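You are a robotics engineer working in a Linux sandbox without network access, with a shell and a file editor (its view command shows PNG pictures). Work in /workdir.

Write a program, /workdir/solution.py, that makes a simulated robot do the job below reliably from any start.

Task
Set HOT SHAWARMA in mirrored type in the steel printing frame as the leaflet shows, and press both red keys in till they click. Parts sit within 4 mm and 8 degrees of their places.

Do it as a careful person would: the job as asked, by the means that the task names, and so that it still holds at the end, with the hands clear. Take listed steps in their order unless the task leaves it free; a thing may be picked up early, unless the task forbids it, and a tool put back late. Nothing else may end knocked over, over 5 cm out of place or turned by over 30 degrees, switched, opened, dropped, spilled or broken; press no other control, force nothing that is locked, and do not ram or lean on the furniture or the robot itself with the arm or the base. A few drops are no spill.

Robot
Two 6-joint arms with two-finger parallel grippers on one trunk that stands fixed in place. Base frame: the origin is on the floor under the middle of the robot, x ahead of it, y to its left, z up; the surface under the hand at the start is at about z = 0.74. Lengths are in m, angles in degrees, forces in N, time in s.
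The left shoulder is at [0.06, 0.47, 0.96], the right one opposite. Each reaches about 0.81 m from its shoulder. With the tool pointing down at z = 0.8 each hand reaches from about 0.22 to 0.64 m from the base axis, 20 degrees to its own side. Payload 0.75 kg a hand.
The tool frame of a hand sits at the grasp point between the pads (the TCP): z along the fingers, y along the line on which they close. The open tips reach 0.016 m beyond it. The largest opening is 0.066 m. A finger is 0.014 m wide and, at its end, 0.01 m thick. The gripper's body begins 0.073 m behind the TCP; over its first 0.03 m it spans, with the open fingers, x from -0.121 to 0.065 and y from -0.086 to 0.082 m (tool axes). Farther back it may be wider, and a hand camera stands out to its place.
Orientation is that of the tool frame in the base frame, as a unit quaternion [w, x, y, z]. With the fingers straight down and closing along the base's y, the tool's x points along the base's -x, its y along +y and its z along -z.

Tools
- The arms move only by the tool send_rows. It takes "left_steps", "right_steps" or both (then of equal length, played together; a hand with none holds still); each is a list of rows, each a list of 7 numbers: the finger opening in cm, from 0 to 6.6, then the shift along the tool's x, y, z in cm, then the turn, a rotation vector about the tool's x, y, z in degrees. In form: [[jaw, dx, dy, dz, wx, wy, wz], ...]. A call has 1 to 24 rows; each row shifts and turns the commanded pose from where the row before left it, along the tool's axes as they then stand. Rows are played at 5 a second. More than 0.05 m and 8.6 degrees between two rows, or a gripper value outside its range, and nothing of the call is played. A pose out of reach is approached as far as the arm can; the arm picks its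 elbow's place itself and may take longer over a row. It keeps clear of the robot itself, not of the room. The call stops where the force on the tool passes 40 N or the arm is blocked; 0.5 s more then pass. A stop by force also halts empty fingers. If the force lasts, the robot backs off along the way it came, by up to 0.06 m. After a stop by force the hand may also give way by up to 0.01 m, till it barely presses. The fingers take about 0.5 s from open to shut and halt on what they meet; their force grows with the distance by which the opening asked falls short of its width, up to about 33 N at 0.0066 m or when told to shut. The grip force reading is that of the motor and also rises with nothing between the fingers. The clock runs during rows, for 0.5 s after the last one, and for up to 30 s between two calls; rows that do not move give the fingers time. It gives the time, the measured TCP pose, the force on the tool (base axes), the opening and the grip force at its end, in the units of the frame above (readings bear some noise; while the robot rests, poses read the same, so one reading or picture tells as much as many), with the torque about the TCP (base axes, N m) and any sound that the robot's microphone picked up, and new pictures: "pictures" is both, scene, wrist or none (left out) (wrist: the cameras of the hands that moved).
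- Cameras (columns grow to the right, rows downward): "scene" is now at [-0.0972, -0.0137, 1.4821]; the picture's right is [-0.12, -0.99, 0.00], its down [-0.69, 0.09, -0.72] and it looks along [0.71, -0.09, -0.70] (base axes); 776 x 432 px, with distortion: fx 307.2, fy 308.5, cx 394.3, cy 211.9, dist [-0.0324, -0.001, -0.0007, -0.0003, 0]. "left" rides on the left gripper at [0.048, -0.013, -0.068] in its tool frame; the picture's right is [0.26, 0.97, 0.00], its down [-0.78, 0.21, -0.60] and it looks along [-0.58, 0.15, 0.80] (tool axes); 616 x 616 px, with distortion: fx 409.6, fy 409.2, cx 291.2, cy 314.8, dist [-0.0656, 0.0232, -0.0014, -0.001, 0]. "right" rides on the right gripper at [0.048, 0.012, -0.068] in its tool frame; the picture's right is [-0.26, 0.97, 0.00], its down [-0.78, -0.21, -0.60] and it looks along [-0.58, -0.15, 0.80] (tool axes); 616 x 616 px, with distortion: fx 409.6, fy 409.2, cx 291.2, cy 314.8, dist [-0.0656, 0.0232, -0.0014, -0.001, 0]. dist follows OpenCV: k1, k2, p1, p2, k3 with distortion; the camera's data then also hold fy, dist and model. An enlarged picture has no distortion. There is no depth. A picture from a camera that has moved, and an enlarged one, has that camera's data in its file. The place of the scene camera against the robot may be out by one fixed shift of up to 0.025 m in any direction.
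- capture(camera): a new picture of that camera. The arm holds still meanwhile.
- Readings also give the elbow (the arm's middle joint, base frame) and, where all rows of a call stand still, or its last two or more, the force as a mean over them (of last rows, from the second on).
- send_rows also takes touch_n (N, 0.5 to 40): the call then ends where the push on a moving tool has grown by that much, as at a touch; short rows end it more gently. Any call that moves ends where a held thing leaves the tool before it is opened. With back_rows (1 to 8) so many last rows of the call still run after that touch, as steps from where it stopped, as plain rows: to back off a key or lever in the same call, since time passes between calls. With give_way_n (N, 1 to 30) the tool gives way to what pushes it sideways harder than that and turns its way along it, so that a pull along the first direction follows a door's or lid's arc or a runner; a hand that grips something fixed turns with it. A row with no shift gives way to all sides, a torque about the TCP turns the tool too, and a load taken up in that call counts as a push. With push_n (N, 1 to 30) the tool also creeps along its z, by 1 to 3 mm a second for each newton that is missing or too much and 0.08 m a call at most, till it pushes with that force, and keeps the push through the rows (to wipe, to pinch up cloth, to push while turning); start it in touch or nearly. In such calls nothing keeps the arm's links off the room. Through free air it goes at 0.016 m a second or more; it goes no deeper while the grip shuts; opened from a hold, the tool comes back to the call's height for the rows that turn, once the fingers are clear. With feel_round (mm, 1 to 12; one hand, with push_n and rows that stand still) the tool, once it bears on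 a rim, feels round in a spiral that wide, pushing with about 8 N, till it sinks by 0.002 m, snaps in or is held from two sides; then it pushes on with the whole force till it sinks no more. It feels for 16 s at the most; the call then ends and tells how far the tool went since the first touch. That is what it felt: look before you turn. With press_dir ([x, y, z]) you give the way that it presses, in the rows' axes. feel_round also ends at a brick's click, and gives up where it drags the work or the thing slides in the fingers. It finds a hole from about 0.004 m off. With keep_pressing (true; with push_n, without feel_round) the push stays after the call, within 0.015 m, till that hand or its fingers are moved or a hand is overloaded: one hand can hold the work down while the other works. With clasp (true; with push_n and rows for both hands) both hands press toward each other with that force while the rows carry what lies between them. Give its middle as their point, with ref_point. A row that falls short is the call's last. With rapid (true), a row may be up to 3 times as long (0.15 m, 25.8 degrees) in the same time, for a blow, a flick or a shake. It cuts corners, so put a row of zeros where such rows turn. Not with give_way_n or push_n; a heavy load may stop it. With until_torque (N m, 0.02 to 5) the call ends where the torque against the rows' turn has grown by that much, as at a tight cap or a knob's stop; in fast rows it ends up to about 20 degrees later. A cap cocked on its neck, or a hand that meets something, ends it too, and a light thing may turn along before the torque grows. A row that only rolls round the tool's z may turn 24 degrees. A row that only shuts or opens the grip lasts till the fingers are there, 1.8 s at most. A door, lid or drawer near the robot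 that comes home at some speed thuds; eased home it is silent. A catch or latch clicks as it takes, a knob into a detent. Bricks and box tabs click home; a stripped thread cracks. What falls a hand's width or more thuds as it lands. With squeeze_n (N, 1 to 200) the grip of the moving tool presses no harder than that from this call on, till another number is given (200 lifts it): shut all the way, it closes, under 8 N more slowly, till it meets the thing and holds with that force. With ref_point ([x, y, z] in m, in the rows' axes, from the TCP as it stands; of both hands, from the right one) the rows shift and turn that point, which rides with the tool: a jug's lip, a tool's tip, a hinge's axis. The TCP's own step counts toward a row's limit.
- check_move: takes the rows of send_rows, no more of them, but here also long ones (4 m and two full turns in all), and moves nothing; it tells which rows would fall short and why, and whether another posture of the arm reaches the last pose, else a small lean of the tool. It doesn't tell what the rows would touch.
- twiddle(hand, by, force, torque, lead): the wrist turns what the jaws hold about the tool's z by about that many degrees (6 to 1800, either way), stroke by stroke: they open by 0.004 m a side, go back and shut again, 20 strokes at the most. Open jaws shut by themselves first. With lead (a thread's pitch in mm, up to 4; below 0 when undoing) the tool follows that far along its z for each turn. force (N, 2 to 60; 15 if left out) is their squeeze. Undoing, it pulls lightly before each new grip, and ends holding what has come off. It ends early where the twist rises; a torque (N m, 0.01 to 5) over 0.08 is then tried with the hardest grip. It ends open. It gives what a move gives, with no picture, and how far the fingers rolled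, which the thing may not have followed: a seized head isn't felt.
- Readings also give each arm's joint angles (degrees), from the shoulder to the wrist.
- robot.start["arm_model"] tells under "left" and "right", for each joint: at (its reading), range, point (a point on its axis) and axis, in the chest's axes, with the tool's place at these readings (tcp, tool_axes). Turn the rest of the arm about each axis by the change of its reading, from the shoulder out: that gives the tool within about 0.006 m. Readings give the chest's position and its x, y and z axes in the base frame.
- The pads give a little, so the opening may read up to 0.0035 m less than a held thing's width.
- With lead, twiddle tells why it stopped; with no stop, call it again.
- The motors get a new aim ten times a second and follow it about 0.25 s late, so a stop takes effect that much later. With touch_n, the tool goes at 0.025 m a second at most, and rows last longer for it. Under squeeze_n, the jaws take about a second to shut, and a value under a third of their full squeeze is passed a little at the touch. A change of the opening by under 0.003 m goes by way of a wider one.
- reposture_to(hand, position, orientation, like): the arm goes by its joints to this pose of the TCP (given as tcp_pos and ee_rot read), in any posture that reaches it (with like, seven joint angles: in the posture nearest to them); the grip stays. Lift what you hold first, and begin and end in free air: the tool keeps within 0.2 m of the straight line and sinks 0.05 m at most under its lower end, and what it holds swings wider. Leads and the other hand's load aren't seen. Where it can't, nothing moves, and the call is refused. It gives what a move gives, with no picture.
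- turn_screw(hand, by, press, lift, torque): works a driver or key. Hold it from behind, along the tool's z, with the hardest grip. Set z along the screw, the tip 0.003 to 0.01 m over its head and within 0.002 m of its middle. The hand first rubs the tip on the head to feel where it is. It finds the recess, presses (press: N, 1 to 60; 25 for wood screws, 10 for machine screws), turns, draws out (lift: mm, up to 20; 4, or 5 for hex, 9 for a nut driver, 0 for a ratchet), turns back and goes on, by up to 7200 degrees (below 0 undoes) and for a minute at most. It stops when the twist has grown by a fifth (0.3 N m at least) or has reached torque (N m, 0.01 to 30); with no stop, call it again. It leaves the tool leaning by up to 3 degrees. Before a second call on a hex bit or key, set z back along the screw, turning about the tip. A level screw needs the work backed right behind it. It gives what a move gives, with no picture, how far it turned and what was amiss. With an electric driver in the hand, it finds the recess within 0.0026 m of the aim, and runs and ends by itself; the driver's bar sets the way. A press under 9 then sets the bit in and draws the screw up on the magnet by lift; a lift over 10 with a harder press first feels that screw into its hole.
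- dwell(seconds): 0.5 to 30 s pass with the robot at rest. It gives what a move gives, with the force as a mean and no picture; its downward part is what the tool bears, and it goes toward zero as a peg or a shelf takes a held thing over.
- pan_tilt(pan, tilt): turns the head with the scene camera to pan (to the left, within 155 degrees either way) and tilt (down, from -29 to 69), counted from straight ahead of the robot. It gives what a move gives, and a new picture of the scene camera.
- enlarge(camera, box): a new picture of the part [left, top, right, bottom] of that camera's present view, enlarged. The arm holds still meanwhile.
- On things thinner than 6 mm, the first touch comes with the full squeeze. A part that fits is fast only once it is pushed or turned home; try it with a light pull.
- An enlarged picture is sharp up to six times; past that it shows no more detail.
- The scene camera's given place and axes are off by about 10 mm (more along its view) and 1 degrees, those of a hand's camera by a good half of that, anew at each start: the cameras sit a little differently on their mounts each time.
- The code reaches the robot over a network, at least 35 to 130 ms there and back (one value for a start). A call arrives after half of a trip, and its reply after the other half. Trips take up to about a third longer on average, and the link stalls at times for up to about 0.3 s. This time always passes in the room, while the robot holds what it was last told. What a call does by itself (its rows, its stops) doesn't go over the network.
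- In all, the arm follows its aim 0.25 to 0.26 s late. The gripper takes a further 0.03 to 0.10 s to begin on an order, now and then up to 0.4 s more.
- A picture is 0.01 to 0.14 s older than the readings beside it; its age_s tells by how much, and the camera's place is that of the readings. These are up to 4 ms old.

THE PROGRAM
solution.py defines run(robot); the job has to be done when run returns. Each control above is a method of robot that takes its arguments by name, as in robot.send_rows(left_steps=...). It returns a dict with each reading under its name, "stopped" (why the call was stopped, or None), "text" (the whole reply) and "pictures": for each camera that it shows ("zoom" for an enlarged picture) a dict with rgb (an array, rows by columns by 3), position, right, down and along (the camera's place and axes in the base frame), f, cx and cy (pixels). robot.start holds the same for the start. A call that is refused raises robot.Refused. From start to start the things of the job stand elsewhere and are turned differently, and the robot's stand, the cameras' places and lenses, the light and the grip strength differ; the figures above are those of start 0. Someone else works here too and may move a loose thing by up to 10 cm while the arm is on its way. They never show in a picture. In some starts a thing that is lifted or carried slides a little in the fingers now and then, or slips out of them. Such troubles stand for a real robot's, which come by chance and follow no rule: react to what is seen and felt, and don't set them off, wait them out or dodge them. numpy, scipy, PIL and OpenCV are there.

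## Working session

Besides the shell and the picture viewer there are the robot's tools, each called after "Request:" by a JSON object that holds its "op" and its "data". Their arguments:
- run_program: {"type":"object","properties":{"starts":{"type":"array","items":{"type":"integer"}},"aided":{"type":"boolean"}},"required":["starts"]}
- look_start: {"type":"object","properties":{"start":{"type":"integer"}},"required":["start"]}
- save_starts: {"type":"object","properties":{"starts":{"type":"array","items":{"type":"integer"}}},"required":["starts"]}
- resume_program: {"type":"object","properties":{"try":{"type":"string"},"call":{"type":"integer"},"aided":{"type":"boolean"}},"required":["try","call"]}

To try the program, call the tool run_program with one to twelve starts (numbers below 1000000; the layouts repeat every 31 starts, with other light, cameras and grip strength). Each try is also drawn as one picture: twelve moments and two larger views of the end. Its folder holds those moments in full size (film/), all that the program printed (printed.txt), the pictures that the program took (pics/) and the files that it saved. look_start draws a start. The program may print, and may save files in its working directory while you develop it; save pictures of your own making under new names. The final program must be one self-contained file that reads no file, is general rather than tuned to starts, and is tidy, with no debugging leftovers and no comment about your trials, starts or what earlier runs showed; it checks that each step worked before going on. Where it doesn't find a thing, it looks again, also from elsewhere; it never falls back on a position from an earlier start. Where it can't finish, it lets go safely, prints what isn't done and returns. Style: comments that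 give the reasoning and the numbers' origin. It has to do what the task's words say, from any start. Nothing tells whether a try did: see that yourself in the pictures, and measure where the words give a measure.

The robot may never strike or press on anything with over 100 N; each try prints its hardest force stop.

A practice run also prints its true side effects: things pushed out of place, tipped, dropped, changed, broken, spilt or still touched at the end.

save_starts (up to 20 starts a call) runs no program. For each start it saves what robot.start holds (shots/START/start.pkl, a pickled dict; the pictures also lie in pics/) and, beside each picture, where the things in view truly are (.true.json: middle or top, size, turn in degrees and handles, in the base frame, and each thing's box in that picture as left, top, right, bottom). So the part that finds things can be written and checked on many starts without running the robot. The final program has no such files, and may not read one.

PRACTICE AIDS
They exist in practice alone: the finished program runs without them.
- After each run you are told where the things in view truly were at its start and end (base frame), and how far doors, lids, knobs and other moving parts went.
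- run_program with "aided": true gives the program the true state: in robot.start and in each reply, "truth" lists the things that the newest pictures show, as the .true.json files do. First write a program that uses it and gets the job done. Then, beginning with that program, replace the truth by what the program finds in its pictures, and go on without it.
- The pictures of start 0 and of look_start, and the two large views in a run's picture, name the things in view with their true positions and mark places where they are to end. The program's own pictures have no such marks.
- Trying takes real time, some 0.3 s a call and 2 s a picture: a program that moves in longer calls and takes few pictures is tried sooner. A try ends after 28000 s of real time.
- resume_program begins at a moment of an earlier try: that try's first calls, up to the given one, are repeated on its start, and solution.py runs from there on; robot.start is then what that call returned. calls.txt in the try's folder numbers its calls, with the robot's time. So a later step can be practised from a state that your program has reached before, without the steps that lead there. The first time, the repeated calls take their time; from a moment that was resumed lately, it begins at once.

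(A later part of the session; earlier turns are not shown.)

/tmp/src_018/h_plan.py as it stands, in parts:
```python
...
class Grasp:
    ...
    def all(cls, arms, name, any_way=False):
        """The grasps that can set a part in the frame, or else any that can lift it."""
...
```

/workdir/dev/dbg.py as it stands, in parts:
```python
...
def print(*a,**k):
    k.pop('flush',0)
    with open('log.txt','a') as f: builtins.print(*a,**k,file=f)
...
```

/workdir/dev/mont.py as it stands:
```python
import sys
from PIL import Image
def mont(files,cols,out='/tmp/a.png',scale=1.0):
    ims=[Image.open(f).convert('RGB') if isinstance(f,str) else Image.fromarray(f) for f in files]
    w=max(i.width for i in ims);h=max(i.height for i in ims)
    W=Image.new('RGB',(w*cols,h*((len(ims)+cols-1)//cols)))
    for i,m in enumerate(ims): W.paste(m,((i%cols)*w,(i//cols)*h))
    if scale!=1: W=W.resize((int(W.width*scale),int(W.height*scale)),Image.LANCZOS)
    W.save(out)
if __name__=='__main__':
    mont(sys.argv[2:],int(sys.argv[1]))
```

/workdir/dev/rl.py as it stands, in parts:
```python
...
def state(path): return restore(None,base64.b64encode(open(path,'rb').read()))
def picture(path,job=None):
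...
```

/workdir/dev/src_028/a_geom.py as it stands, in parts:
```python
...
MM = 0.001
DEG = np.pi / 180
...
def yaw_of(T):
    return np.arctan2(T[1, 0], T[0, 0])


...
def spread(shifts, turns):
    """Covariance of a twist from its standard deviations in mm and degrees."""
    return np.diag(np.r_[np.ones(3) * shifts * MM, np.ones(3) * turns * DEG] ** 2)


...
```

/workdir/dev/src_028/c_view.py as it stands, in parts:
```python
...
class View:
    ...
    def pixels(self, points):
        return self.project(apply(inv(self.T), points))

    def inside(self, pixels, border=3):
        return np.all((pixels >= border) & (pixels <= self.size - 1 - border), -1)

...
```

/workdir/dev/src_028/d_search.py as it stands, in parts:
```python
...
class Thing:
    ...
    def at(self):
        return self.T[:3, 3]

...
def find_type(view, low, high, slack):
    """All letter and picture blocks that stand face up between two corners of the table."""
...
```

View /tmp/a.png

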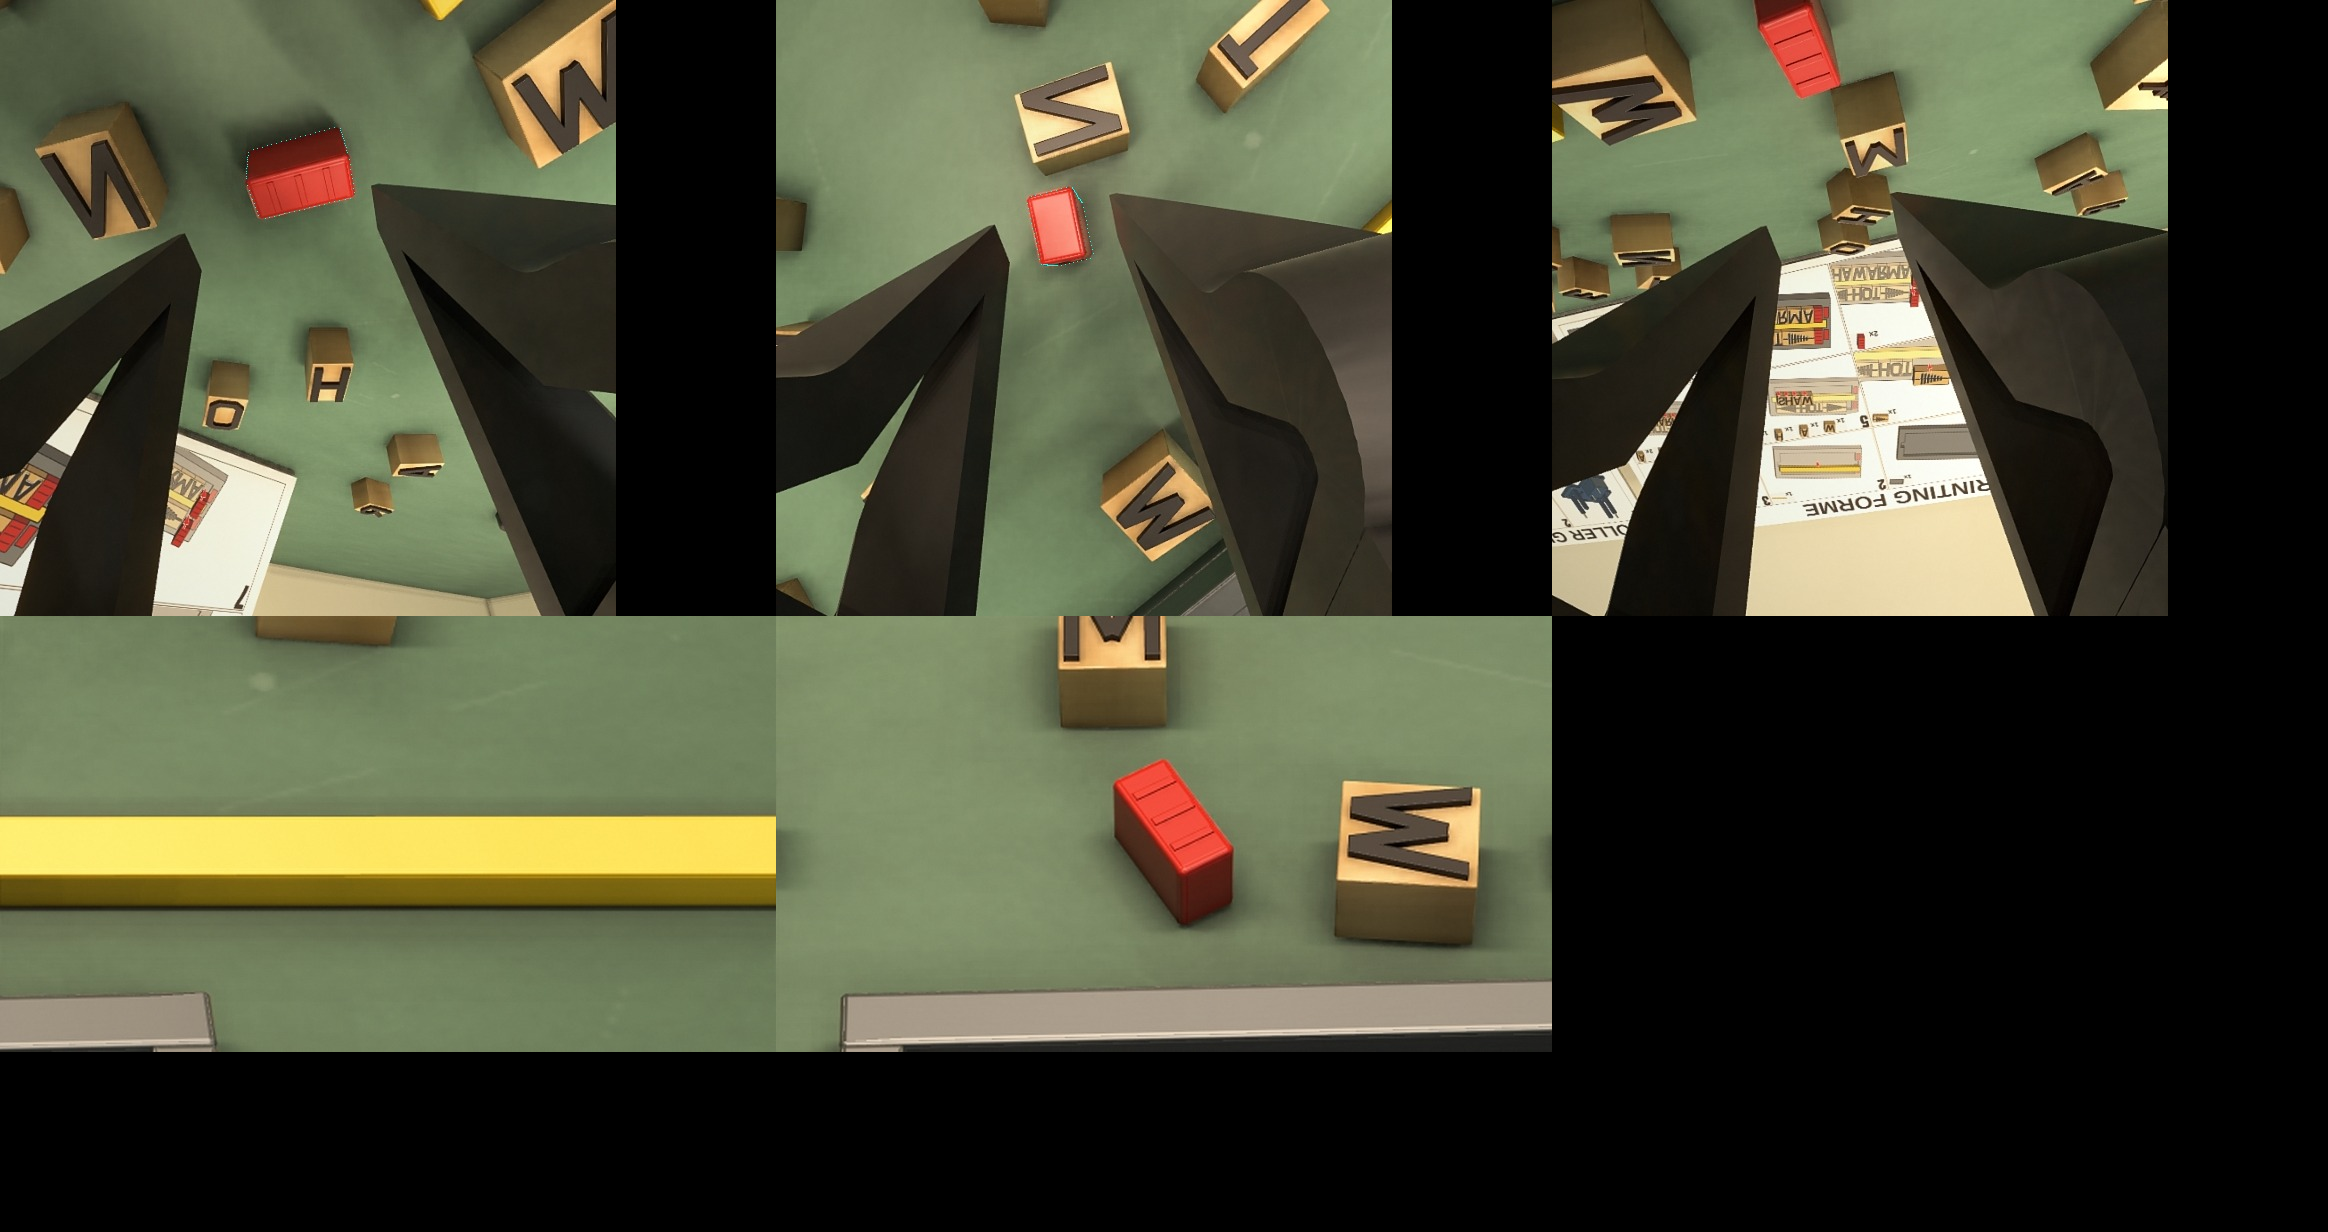

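```bash
cd /workdir; ls runs/028_start63/pics | tail -75 | tr '\n' ' '; cat dev/lib.py dev/rl.py | head -80
```

```text
285_right.png 288_right.json 288_right.png 296_right.json 296_right.png 304_zoom.json 304_zoom.png 307_right.json 307_right.png 321_zoom.json 321_zoom.png 322_zoom.json 322_zoom.png 323_zoom.json 323_zoom.png 324_zoom.json 324_zoom.png 325_zoom.json 325_zoom.png 326_zoom.json 326_zoom.png 329_right.json 329_right.png 337_right.json 337_right.png 345_zoom.json 345_zoom.png 348_right.json 348_right.png 361_zoom.json 361_zoom.png 362_zoom.json 362_zoom.png 363_zoom.json 363_zoom.png 364_zoom.json 364_zoom.png 365_zoom.json 365_zoom.png 366_zoom.json 366_zoom.png 367_zoom.json 367_zoom.png 368_zoom.json 368_zoom.png 371_right.json 371_right.png 373_right.json 373_right.png 375_right.json 375_right.png 378_right.json 378_right.png 386_right.json 386_right.png 394_right.json 394_right.png 397_zoom.json 397_zoom.png 398_zoom.json 398_zoom.png 399_zoom.json 399_zoom.png 400_zoom.json 400_zoom.png 401_zoom.json 401_zoom.png 402_zoom.json 402_zoom.png 404_left.json 404_left.png 412_left.json 412_left.png 420_zoom.json 420_zoom.png import glob,pickle,json,sys
exec(''.join(open(f).read() for f in sorted(glob.glob('/workdir/src/*.py'))),globals())
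np.set_printoptions(suppress=True,linewidth=200,precision=3)
from mont import mont
def tname(n):
    if n.startswith('letter'): return n.split()[1].upper()
    return {'steel printing frame':'frame','yellow spacing bar':'bar','spit picture block':'spit','red locking key':'key'}.get(n)
def tpose(t): return shift(t['centre'][0],t['centre'][1],TABLE)@spin(z=t['yaw']*DEG)
def truth(s):
    return [(tname(t['name']),tpose(t)) for t in json.load(open(f'/workdir/shots/{s%31}/pics/000_scene.true.json'))['things']]
def draw(im,view,name,T,col=(0,0,255),r=0):
    E=part_edges(name,inv(T)[:3,3]);Q=apply(T,E[:,:3]);u=view.project(Q[Q[:,2]>.015])
    for x in u[view.inside(u)]: cv2.circle(im,(int(round(x[0])),int(round(x[1]))),r,col,-1)
    return im
from lib import *
class Dummy: pass
def load011(s):
    V,TH,A,model=pickle.load(open(f'/workdir/runs/011_start{s}/log.pkl','rb'))
    things=[Thing(n,T) for n,T in TH]
    arms={}
    for side,(e,seat) in zip(('right','left'),A):
        a=Arm.__new__(Arm);a.side=side;a.chain=Chain(model[side],shift(0,0,.96));a.errors=e.copy();a.seat=seat;arms[side]=a
    h=Head.__new__(Head);h.errors=np.zeros(6);arms['head']=h
    views=[]
    for o,rgb,T,given,f,c,dist,hid,q,S in V:
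        v=View(dict(rgb=rgb,f=f[0],fy=f[1],cx=c[0],cy=c[1],dist=dist,right=given[:3,0],down=given[:3,1],along=given[:3,2],position=given[:3,3]))
        v.T=T;v.hidden=hid;v.q=q;v.owner=arms[o];v.sightings={}
        for k,(free,w,m,sh) in S.items():
            F=Dummy();F.free=F.T=free;F.weight=w;F.misfit=m;F.share=sh;v.sightings[None if k is None else things[k]]=F
        views.append(v)
    return views,things,arms
U=np.r_[[MM]*3,[DEG]*3]
import base64,os
from PIL import Image
exec(open('/workdir/dev/dbg.py').read().replace('precision=1','precision=2'));print=builtins.print
def state(path): return restore(None,base64.b64encode(open(path,'rb').read()))
def picture(path,job=None):
    d=json.load(open(path.replace('.png','.json')));d['rgb']=np.array(Image.open(path).convert('RGB'))
    v=View(d)
    if job:
        side=path.split('_')[-1][:-4]
        if side in('right','left'):
            a=job.arms[side=='left'];v.owner=a;T=v.given@inv(a.seat);v.q=a.chain.inverse(T);v.T=a.camera(v)
        else: v.owner=job.head;v.T=job.head.camera(v)
    return v
def dots(im,view,name,seen,k=1,col=(0,255,255)):
    E=part_edges(name,inv(seen)[:3,3]);Q=apply(seen,E[:,:3]);u=view.project(Q[Q[:,2]>.015])
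    for x in u[view.inside(u)]: cv2.circle(im,(int(round((x[0]+.5)*k-.5)),int(round((x[1]+.5)*k-.5))),1,col,-1)
    return im
def fits(run):
    out=[];f=open(f'/workdir/runs/{run}/fits.pkl','rb')
    while 1:
        try: out.append(pickle.load(f))
        except EOFError: return out
```

```bash
cd /workdir/dev; cat > t50.py <<'E'
from rl import *
d='/workdir/runs/028_start63/';job=state(d+'cal.st')
N=next(t for t in job.things if t.name=='N');print(N.at,yaw_of(N.T)/DEG)
for f in sorted(glob.glob(d+'pics/*zoom.png')):
    n=int(f.split('/')[-1][:3])
    if n<56: continue
    v=picture(f,job)
    if not v.inside(v.pixels(N.at[None])).all() or v.f[0]<700: continue
    r=[t for t in find_type(v,N.at[:2]-.1,N.at[:2]+.1,spread([0,0,3],[.5,.5,0])) if t.name=='N']
    print(n,[((t.at/MM).round(),round(yaw_of(t.T)/DEG)) for t in r])
E
python3 t50.py
```

```text
[ 0.49 -0.11  0.74] 86.00482380930237
67 [(array([ 488., -111.,  740.]), 86)]
69 [(array([ 488., -111.,  740.]), 86)]
92 [(array([ 488., -111.,  740.]), 86)]
94 [(array([ 488., -111.,  740.]), 86)]
117 [(array([ 487., -110.,  741.]), 86)]
134 [(array([ 488., -111.,  740.]), 86)]
137 [(array([ 488., -111.,  740.]), 86)]
178 [(array([ 488., -111.,  740.]), 86)]
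180 [(array([ 488., -111.,  740.]), 86)]
192 [(array([ 488., -111.,  740.]), 86)]
194 [(array([ 488., -111.,  740.]), 86)]
197 [(array([ 487., -111.,  741.]), 86)]
226 [(array([ 488., -111.,  740.]), 86)]
228 [(array([ 488., -111.,  740.]), 86)]
237 [(array([ 488., -111.,  740.]), 86)]
239 [(array([ 488., -111.,  740.]), 86)]
273 [(array([ 488., -111.,  740.]), 86)]
276 [(array([ 488., -111.,  740.]), 86)]
304 [(array([ 488., -111.,  740.]), 86)]
323 []
325 [(array([ 530., -113.,  740.]), 147)]
345 []
363 []
365 [(array([ 531., -114.,  740.]), 149)]
368 [(array([ 531., -114.,  741.]), 149)]
399 []
401 [(array([ 531., -114.,  740.]), 149)]
```

```bash
cd /workdir; sed -n '296,322p' runs/028_start63/calls.txt | cut -c1-200; python3 dev/mont.py 2 runs/028_start63/pics/{273_zoom,307_right,321_zoom,325_zoom}.png
```

```text
296 443.3 s send_rows
297 444.3 s send_rows
298 445.4 s send_rows
299 446.9 s send_rows
300 446.9 s capture
301 447.9 s send_rows
302 449.1 s send_rows
303 449.9 s send_rows
304 450.9 s send_rows
305 452.2 s send_rows
306 453.4 s send_rows
307 456.7 s send_rows
308 456.8 s enlarge
309 460.5 s send_rows
310 460.6 s capture
311 461.6 s send_rows
312 462.4 s send_rows
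313 463.6 s send_rows
314 464.6 s send_rows
315 465.8 s send_rows
316 466.8 s send_rows
317 468.9 s send_rows
318 469.9 s send_rows
319 471.4 s dwell
320 473.5 s send_rows
321 474.3 s send_rows
322 477.7 s send_rows
```

View /tmp/a.png

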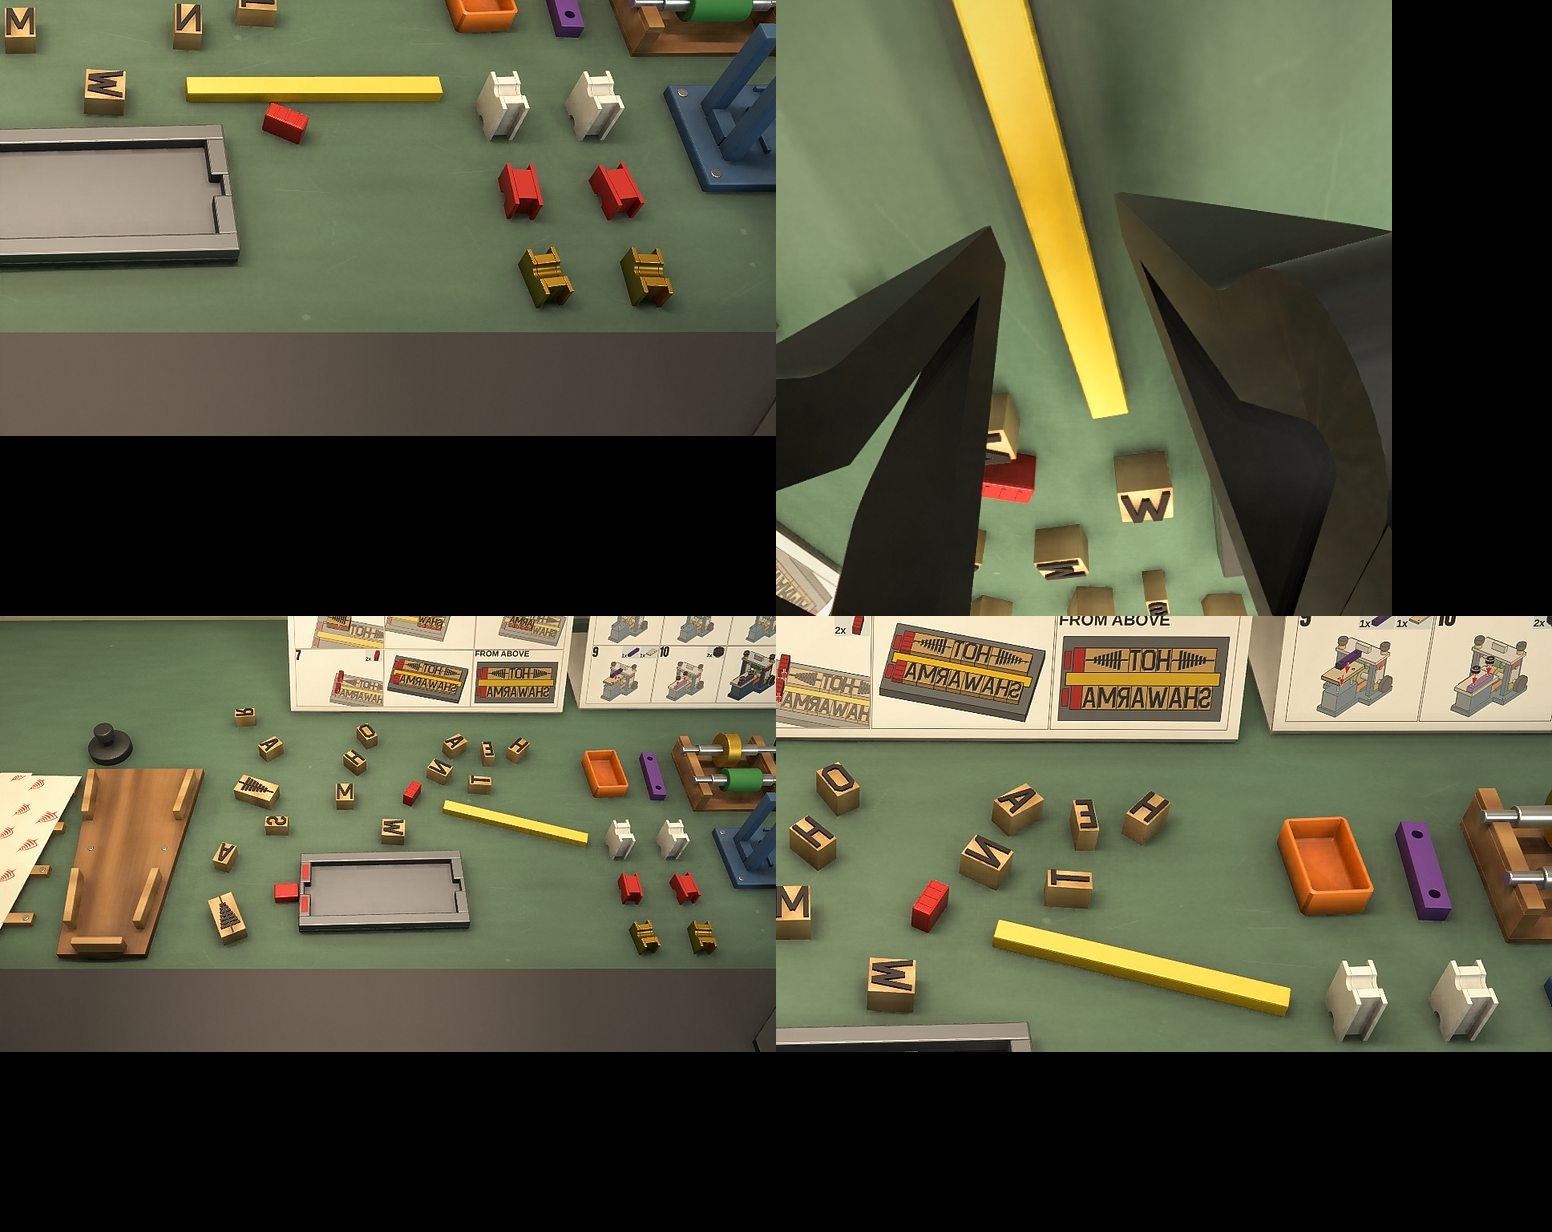

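```bash
cd /workdir; python3 dev/mont.py 3 runs/028_start70/{v031,v035,v039,v051}.jpg runs/028_start70/v05{3,4}.jpg; sed -n '/topple 3.8/,$p' runs/028_start70/log.txt | cut -c1-200; grep -n "SIZE" src/b_model.py | head
```

```text
topple 3.8
stroke #51 bar 0.97/115 [-0.5  0.  -1.2 -0.7 -0.1  0.3]
stroked [ 0.9 -0.5 -3.2]
after trouble #52
frame #53 f 0.68/308 [ 0.3 -3.1 -1.6 -0.2  0.1 -1.8]
survey [264.9 -52.7 740. ] AAAEHHMNORSTWbkkss
plan bar 1.3 ('right', 0) 0.0 0 0.0 0.0 0.0
pick #54 bar 0.99/105 [ 1.1 -0.8 -1.1 -0.1  0.1  0.4]
grip 3.8
Trouble: the fingers did not close squarely on the bar
TROUBLE [ 356.1 -186.6  756.9]
after trouble #55
frame #56 f 0.68/308 [ 0.2 -3.2 -1.7 -0.2  0.1 -1.8]
survey [264.9 -52.5 740. ] AAAEHHMNORSTWkkss
locate bar [ 356.8 -187.   746.9] [ 0.   0.1 10. ] 2178 2151 4
stray #57 True
plan bar 1.0 ('right', 2) 0.0 0 0.0 0.0 0.0
pick #58 bar 1.00/107 [-2.1  0.7 -1.2  0.2 -0.   0.1]
WOULD INSERT bar
held #59 bar 1.00/44 [ 0.6  0.1  0.8 -0.1 -0.3 -0.4]
end #60
plan key 1.9 ('left', 0) -1.0 0 0.0 0.0 0.0
pick #61 key 0.99/76 [ 0.5 -1.1 -1.4 -0.1  0.   0.5]
DROP key
Trouble: tumbled
TROUBLE [385.9  23.  859.8]
frame #62 f 0.68/308 [ 0.3 -3.  -1.9 -0.2  0.1 -1.8]
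survey [265.1 -52.6 740. ] AAAEHHMNORSTWkss
locate bar [ 351.2 -188.5  746. ] [1.2 0.1 9.9] 2466 2418 1
stray #63 True
locate key [477.2 -78.8 746.6] [ 2.7 -9.6  0.4] 1087 1008 3
stray #64 True
fetch key 20.9 (('left', 2, np.float64(-1.0), 0, np.float64(0.0)), -29.999999999999996, array([307.4, 130. , 741.8]), array([0.3, 0. , 1. ]))
pick #65 key 0.97/60 [ 1.8  1.4  0.1  0.2  1.1 -1.7]
held #66 key 0.90/40 [-0.8  0.3  1.1  0.9  0.5 -0.3]
Trouble: the key does not get down to the table
TROUBLE [294.2 133.8 767.5]
held #67 key 0.89/44 [ 0.5 -0.3 -0.2 -0.1 -5.1  0.5]
frame #68 f 0.68/308 [ 0.3 -3.  -1.9 -0.2  0.1 -1.8]
survey [265.1 -52.6 740. ] AAAEHHMNORSTWkss
locate bar [ 350.6 -188.6  746.4] [ 1.3 -0.   9.9] 2458 2429 4
stray #69 True
locate key [512.7  49.  749.6] [-0.6 -0.  10. ] 925 847 8
stray #70 True
plan key 3.6 ('right', 0) -1.0 0 10.0 0.0 0.5
pick #71 key 1.00/76 [ 0.8  0.9 -0.9  0.   0.  -0.9]
WOULD INSERT key
held #72 key 1.00/42 [-1.8 -0.2 -0.5 -0.  -0.5 -0.4]
end #73
time 894.604574918747
60:SIZE = {name: np.array([spec[0] * MM, DEPTH, SHOULDER]) for name, spec in TYPE.items()}
61:SIZE.update(key=np.array([14, 30, 20]) * MM, bar=np.array([193, 16, 12]) * MM,
67:    w, d, h = SIZE[name]
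138:        edges.add_box(SIZE[name], eye, "red" if name == "key" else "yellow", bevel=(0.6 if name == "key" else 0.2) * MM)
140:        edges.add_box(SIZE[name], eye, "wood", "bright")
```

View /tmp/a.png

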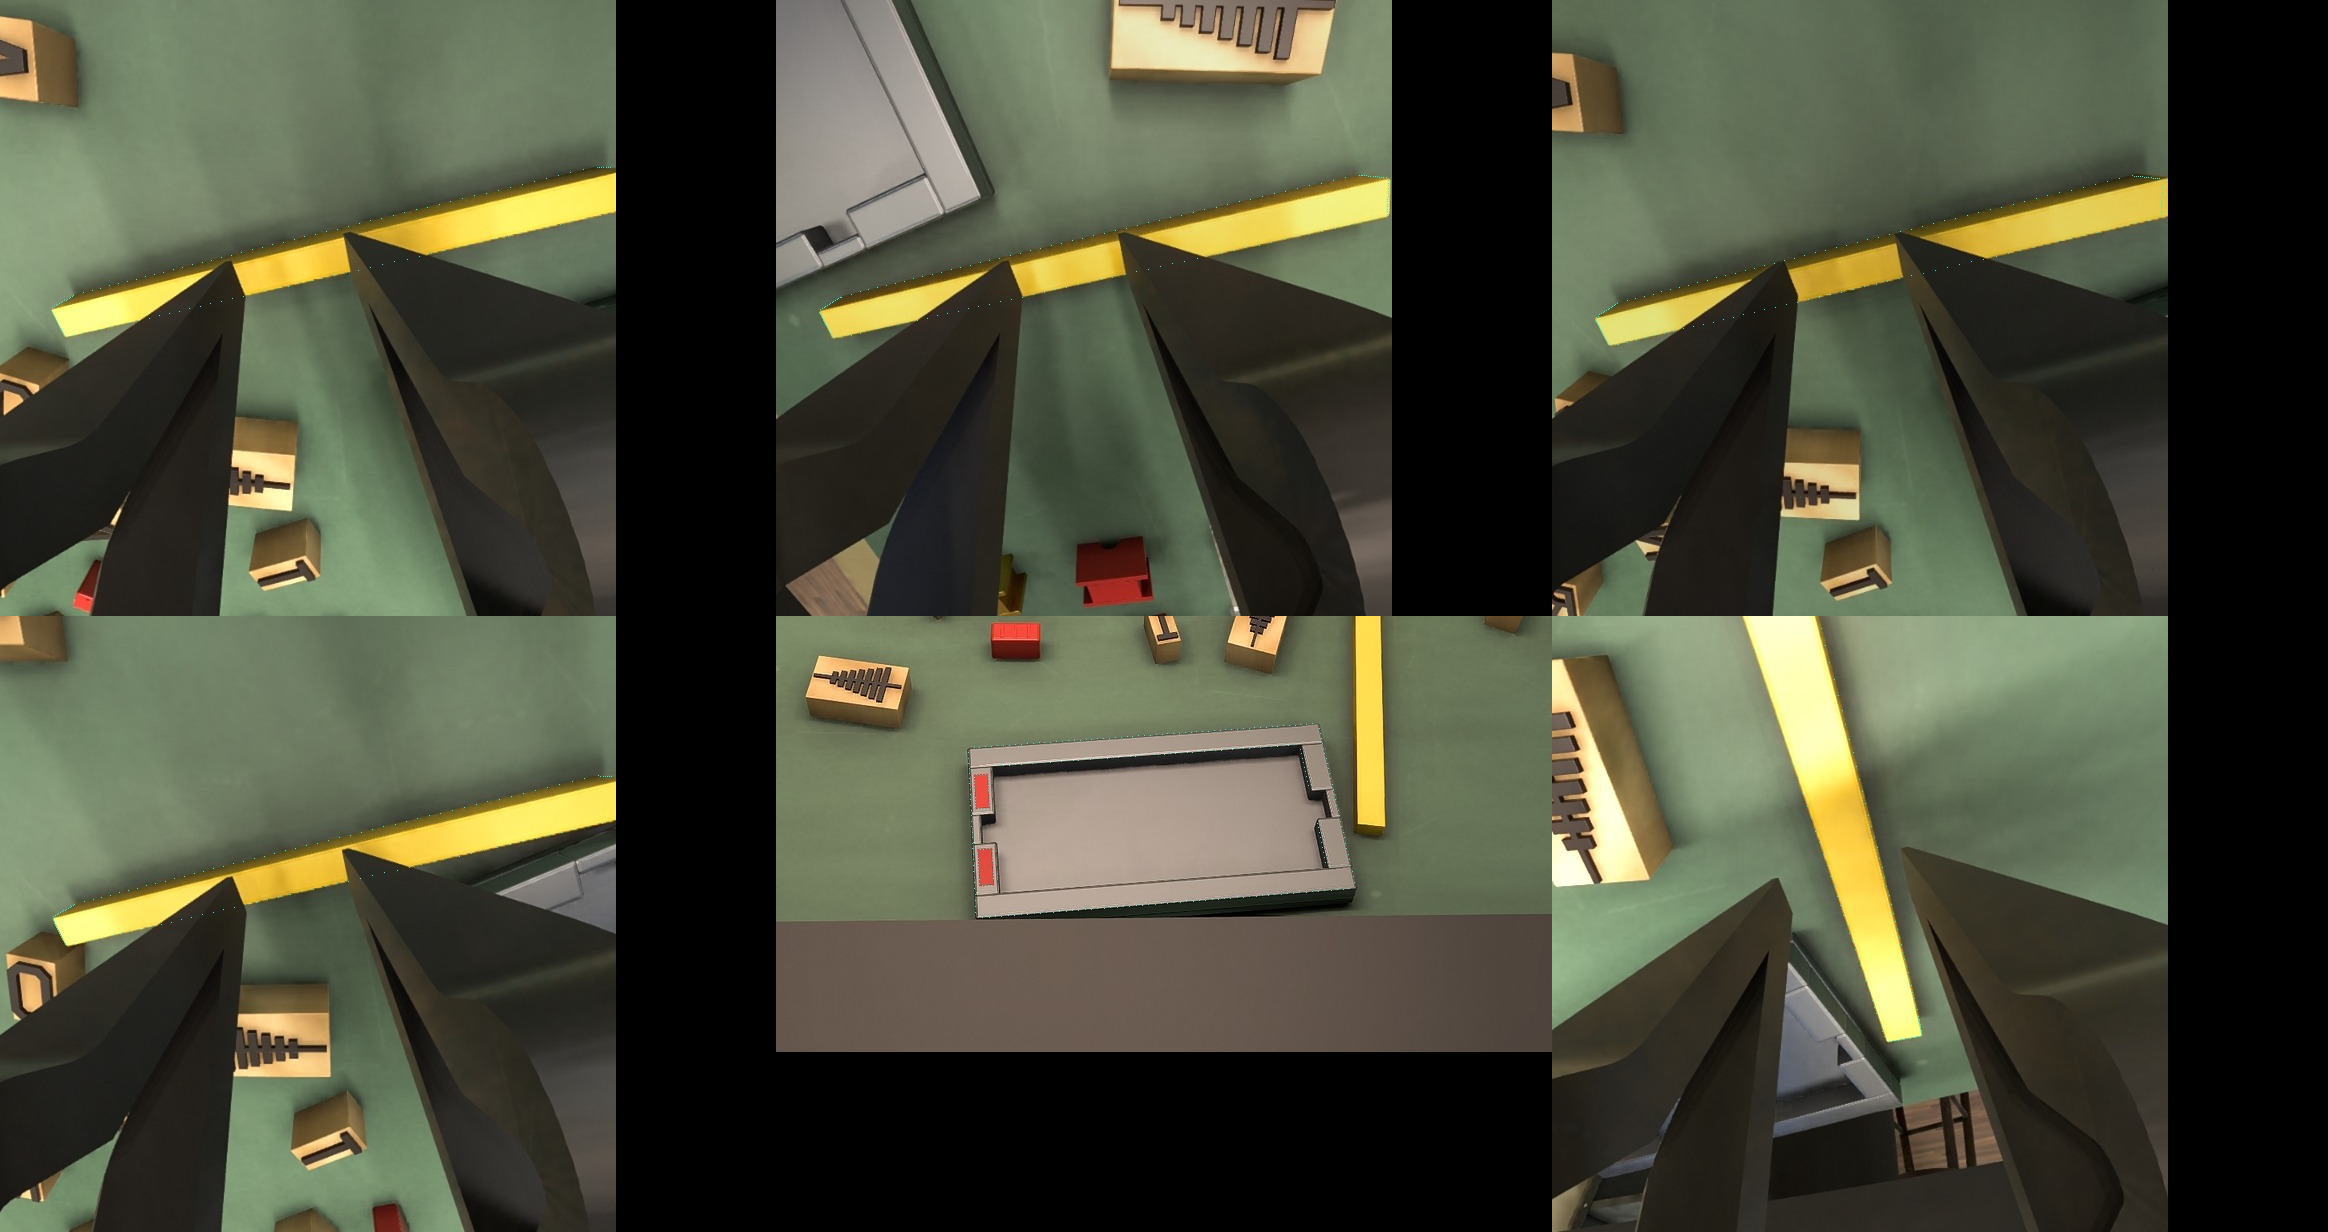

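```bash
cd /workdir; grep -n -i -E "stop|force" runs/028_start70/calls.txt | head; cat runs/028_start70/printed.txt | tail; ls runs/028_start70/film; python3 dev/mont.py 3 runs/028_start70/{v065,v066,v067,v068}.jpg; cat src/e_arm.py
```

```text
left []
00_0s.png
01_25s.png
02_74s.png
03_106s.png
04_159s.png
05_205s.png
06_286s.png
07_355s.png
08_496s.png
09_615s.png
10_805s.png
11_849s.png


# ----------------------------------------------------------------------------
# An arm: where it truly is, and how to bring it somewhere in spite of its soft joints
# ----------------------------------------------------------------------------

DOWN = np.diag([-1.0, 1.0, -1.0])    # the tool's axes with the fingers down, at heading 0
WRIST = 0.2                          # from the wrist's centre to the TCP
WIDEST = 66 * MM


class Trouble(Exception):
    """A step did not work out, and the robot has to look again before it goes on."""


def hand_pose(position, heading, lean=(0, 0, 0)):
    return pose(turn(lean) @ turn(heading * UP) @ DOWN, position)


def lean_of(T):
    return np.cross(-UP, T[:3, 2]) / np.sinc(np.arccos(np.clip(-T[2, 2], -1, 1)) / np.pi)


def heading_of(T):
    return yaw_of(turn(-lean_of(T)) @ T[:3, :3] @ DOWN)


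class Chain:
    """The six joints of an arm, as the robot describes them."""

    def __init__(self, model, chest):
        self.joints = [i for i, axis in enumerate(model["axis"]) if any(axis)]
        self.rest, self.range = (np.array(model[key])[self.joints] * DEG for key in ("at", "range"))
        self.points = apply(chest, np.array(model["point"])[self.joints])
        self.axes = np.array([chest[:3, :3] @ model["axis"][i] / np.linalg.norm(model["axis"][i]) for i in self.joints])
        self.tool = chest @ pose(Rotation.from_matrix(np.transpose(model["tool_axes"])).as_matrix(), model["tcp"])
        self.shoulder = self.points[1]
        upper = self.points[2] - self.shoulder
        self.lengths = np.linalg.norm([upper, self.to_wrist(self.tool) - upper], axis=1)
        self.lowest = np.arcsin(upper[2] / self.lengths[0]) - (self.range[1, 1] - self.rest[1])    # slope of the upper arm

    def forward(self, q):
        """The tool's pose, its Jacobian, and gravity's torque on each joint."""
        T, axes, points = np.eye(4), np.zeros((6, 3)), np.zeros((6, 3))
        for j, angle in enumerate(q - self.rest):
            axes[j], points[j] = T[:3, :3] @ self.axes[j], apply(T, self.points[j])
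            R = turn(self.axes[j] * angle)
            T = T @ pose(R, self.points[j] - R @ self.points[j])
        T = T @ self.tool
        # Upper arm, forearm and hand are taken as 9 N each, at their middles.
        middles = (points[[1, 2, 4]] + (points[2], points[4], T[:3, 3])) / 2
        levers = (middles - points[:, None]) * (np.array([1, 2, 5]) >= np.arange(6)[:, None])[..., None]
        torque = (axes * np.cross(levers.sum(1), -9 * UP)).sum(1)
        return T, np.c_[np.cross(axes, T[:3, 3] - points), axes].T, torque

    def to_wrist(self, T):
        return T[:3, 3] - WRIST * T[:3, 2] - self.shoulder

    def margins(self, T):
        """How much further the shoulder could lower the arm (that, not its length, limits its reach),
        and how much steeper than the forearm the hand points; in line with it the wrist would spin."""
        wrist, (upper, fore) = self.to_wrist(T), self.lengths
        stretch = np.linalg.norm(wrist)
        cosine = (upper ** 2 + stretch ** 2 - fore ** 2) / (2 * upper * stretch)
        if cosine > 0.99:
            return -np.inf, np.inf
        slope = np.arcsin(wrist[2] / stretch) + np.arccos(cosine)
        out = np.array([wrist[0], wrist[1], 0]) / np.hypot(*wrist[:2])
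        forearm = (wrist - upper * (np.cos(slope) * out + np.sin(slope) * UP)) / fore
        return slope - self.lowest, np.arcsin(forearm[2] * (out @ T[:3, 2]) - (out @ forearm) * T[2, 2])

    def bearing(self, T):
        """The direction in which the arm points, and the hand's heading against that."""
        x, y, _ = self.to_wrist(T)
        return np.array([np.arctan2(y, x), wrap(heading_of(T) - np.arctan2(y, x))])

    def inverse(self, T, q=None):
        if q is None:
            q = self.rest.copy()
            q[[0, 5]] += (self.bearing(T) - self.bearing(self.tool)) * np.sign(self.axes[[0, 5], 2])
        for _ in range(15):
            F, J, _ = self.forward(q)
            miss = np.r_[T[:3, 3] - F[:3, 3], turn_of(T[:3, :3] @ F[:3, :3].T)]
            if np.abs(miss).max() < 1e-6:
                break
            q = q + np.clip(np.linalg.solve(J.T @ J + 1e-6 * np.eye(6), J.T @ miss), -0.4, 0.4)
        return q

    def way(self, start, goal, pace):
        """Poses from start to goal, a row apart. The hand turns the way that its wrist can."""
        headings = [self.bearing(T).sum() for T in (start, goal)]
        ends = np.array([np.r_[T[:3, 3], h, lean_of(T)] for T, h in zip((start, goal), headings)])
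        change = ends[1] - ends[0]
        count = int(max(np.linalg.norm(change[:3]) / pace, np.linalg.norm(change[3:]) / (7 * DEG))) + 1
        return [hand_pose(p[:3], p[3], p[4:]) for p in np.linspace(*ends, count + 1)[1:]]


class Arm:
    # The unknown errors, by their likely size: the joints' zeros, their bending per N m,
    # the place of the stand, and the camera's seat on the hand (most along its view).
    DOUBT = np.r_[np.array([1.5, 1.5, 1.5, 3, 3, 3]) * DEG, np.array([0.01, 0.1, 0.15, 0.6, 0.6, 0.01]) * DEG,
                  np.array([6, 6, 3]) * MM, np.array([0.4, 0.4, 0.4]) * DEG,
                  np.array([6, 6, 12]) * MM, np.array([0.6, 0.6, 0.6]) * DEG]
    # Measured lag of each joint behind its aim: droop per N m, and friction, which grows with the load.
    DROOP = 0.12 * DEG
    FRICTION = np.array([0.22, 0.17, 0.15, 0.12, 0.08, 0.22]) * DEG
    FRICTION_PER_NM = np.array([0, 0.066, 0.08, 0, 0, 0]) * DEG
    LEVERS = np.array([0.5, 0.5, 0.35, 0.2, 0.2, 0.05])    # from each joint to the work, roughly

    def __init__(self, robot, side):
        start = robot.start
        self.robot, self.side = robot, side
        self.chain = Chain(start["arm_model"][side], pose(np.transpose(start["chest axes"]), start["chest position"]))
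        self.errors = np.zeros(len(self.DOUBT))
        self.lead = np.zeros(6)    # how far each joint's aim is ahead of it, droop aside
        self.opening = WIDEST
        self.clicks = 0
        self.note(start)
        self.seat = inv(self.chain.forward(self.q)[0]) @ View(start["pictures"][side]).given

    def note(self, reply):
        """Takes in a reply. The joint readings are rounded, so the tool's pose is used to refine them."""
        w, x, y, z = reply[self.side + "_ee_rot"]
        q = np.array(reply[self.side + "_joint angles"])[self.chain.joints] * DEG
        T, J, _ = self.chain.forward(q)
        miss = np.r_[reply[self.side + "_tcp_pos"] - T[:3, 3], turn_of(Rotation.from_quat((x, y, z, w)).as_matrix() @ T[:3, :3].T)]
        weighted = J.T @ np.linalg.inv(spread(0.1, 0.07))
        self.q = q + np.linalg.solve(weighted @ J + np.eye(6) / (0.035 * DEG) ** 2, weighted @ miss)
        self.width, self.force = reply[self.side + "_width"], np.array(reply[self.side + "_ft_force"])

    def true(self, q, errors=None):
        """The tool's true pose at these joint readings."""
        errors = self.errors if errors is None else errors
        bent = q + errors[:6] + errors[6:12] * self.chain.forward(q)[2]
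        return shift(*self.chain.shoulder) @ from_twist(errors[12:18]) @ shift(*-self.chain.shoulder) @ self.chain.forward(bent)[0]

    @property
    def tool(self):
        return self.true(self.q)

    def mount(self, errors=None):
        """The camera's pose in the tool's axes."""
        return self.seat @ from_twist((self.errors if errors is None else errors)[18:])

    def camera(self, view, errors=None):
        return self.true(view.q, errors) @ self.mount(errors)

    def joints_for(self, T, q=None):
        """The joint readings at which the tool is truly at T."""
        q = self.q if q is None else q
        for _ in range(3):
            q = self.chain.inverse(self.chain.forward(q)[0] @ inv(self.true(q)) @ T, q)
        return q

    def look(self):
        view = View(self.robot.capture(camera=self.side)["pictures"][self.side])
        view.owner, view.q = self, self.chain.inverse(view.given @ inv(self.seat), self.q)
        view.T = self.camera(view)
        self.hide_fingers(view, inv(self.mount()))
        return view

    def hide_fingers(self, view, tool):
        view.hidden[:] = 0
        for side in (-1, 1):
            knuckle = (box_corners((0, 2, -62), (24, 20, -39)) * MM + (0, self.width / 2, 0)) * (1, side, 1)
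            view.cover(view.hidden, apply(tool, finger_outline(side, self.width, 0.07)), 4)
            view.cover(view.hidden, apply(tool, knuckle), 4)

    def send(self, rows, **options):
        reply = self.robot.send_rows(**{self.side + "_steps": np.array(rows).tolist()}, **options)
        self.note(reply)
        self.clicks += bool(re.search("heard:.*(snap|click)", reply["text"]))
        return reply

    def friction(self, q):
        return self.FRICTION + self.FRICTION_PER_NM * np.abs(self.chain.forward(q)[2])

    def aim(self, q, lead):
        """The commanded pose that holds the joints at q."""
        return self.chain.forward(q + lead - self.DROOP * self.chain.forward(q)[2])[0]

    def follow(self, poses, touching=False, rest=0, **options):
        """Takes the tool through true poses. Each joint's aim leads it by its friction, the way
        it has to turn; without that a small move would leave some joints stuck and swing the
        hand sideways. In free air a joint that falls short is aimed anew from where it is;
        when `touching`, the shortfall is the push on the work, and is kept in mind."""
        while True:
            q, lead = self.q, np.clip(self.lead, -self.friction(self.q), self.friction(self.q))
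            aim, rows, sent = self.aim(self.q, self.lead), [], 0
            for T in poses:
                goal = self.joints_for(T, q)
                ahead = np.where(np.abs(goal - q) * self.LEVERS > 0.25 * MM, np.sign(goal - q) * self.friction(goal), lead)
                step = twist_of(inv(aim) @ self.aim(goal, ahead))
                parts = int(max(np.linalg.norm(step[:3]) / 0.049, np.linalg.norm(step[3:]) / (8.5 * DEG))) + 1
                if len(rows) + parts + rest > 24 and rows:
                    break
                rows += [np.r_[self.opening * 100, turn(-step[3:] * k / parts) @ step[:3] * 100 / parts, step[3:] / DEG / parts]
                         for k in range(parts)]
                q, lead, aim, sent = goal, ahead, self.aim(goal, ahead), sent + 1
            poses, before = poses[sent:], self.q
            reply = self.send(rows + [np.r_[self.opening * 100, np.zeros(6)]] * (0 if poses else rest), **options)
            self.lead = lead + q - self.q
            if reply["stopped"]:
                self.lead = self.DROOP * self.chain.forward(self.q)[2]    # the aim is now the measured pose
                raise Trouble(reply["stopped"])
            if not touching:
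                dragged = (self.q - before) * np.sign(lead) > 0.08 * DEG
                self.lead = np.clip(np.where(dragged, lead, self.lead), -self.friction(q), self.friction(q))
            if not poses:
                return reply

    def go(self, *goals, pace=0.04, **options):
        poses = [self.tool]
        for goal in goals:
            if np.abs(goal - poses[-1]).max() > 1e-6:
                poses += self.chain.way(poses[-1], goal, pace)
        return self.follow(poses[1:] or poses, **options)

    def grip(self, opening, **options):
        self.opening = opening
        return self.send([[opening * 100, 0, 0, 0, 0, 0, 0]], **options)

    def miss(self, goal, point=TIP):
        return apply(self.tool, point) - apply(goal, point)


class Head:
    """The scene camera. Its errors are a twist: up to 25 mm of shift, 10 mm more, and a degree."""
    DOUBT = np.r_[np.array([15, 15, 20]) * MM, np.array([0.8, 0.8, 0.8]) * DEG]

    def __init__(self, robot):
        self.robot, self.errors = robot, np.zeros(6)
        # At this tilt the whole table lies in the middle of the picture.
        self.whole = View(robot.pan_tilt(pan=0, tilt=52)["pictures"]["scene"])

    def camera(self, view, errors=None):
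        return view.given @ from_twist(self.errors if errors is None else errors)

    def look(self, low, high):
        """An enlarged picture of the table between two corners."""
        self.whole.T = self.camera(self.whole)
        pixels = np.clip(self.whole.pixels(box_corners((*low, TABLE), (*high, TABLE + FACE))), 0, self.whole.size - 1)
        box = [int(v) for v in (*pixels.min(0), *pixels.max(0))]
        view = View(self.robot.enlarge(camera="scene", box=box)["pictures"]["zoom"])
        view.owner, view.T = self, self.camera(view)
        return view
```

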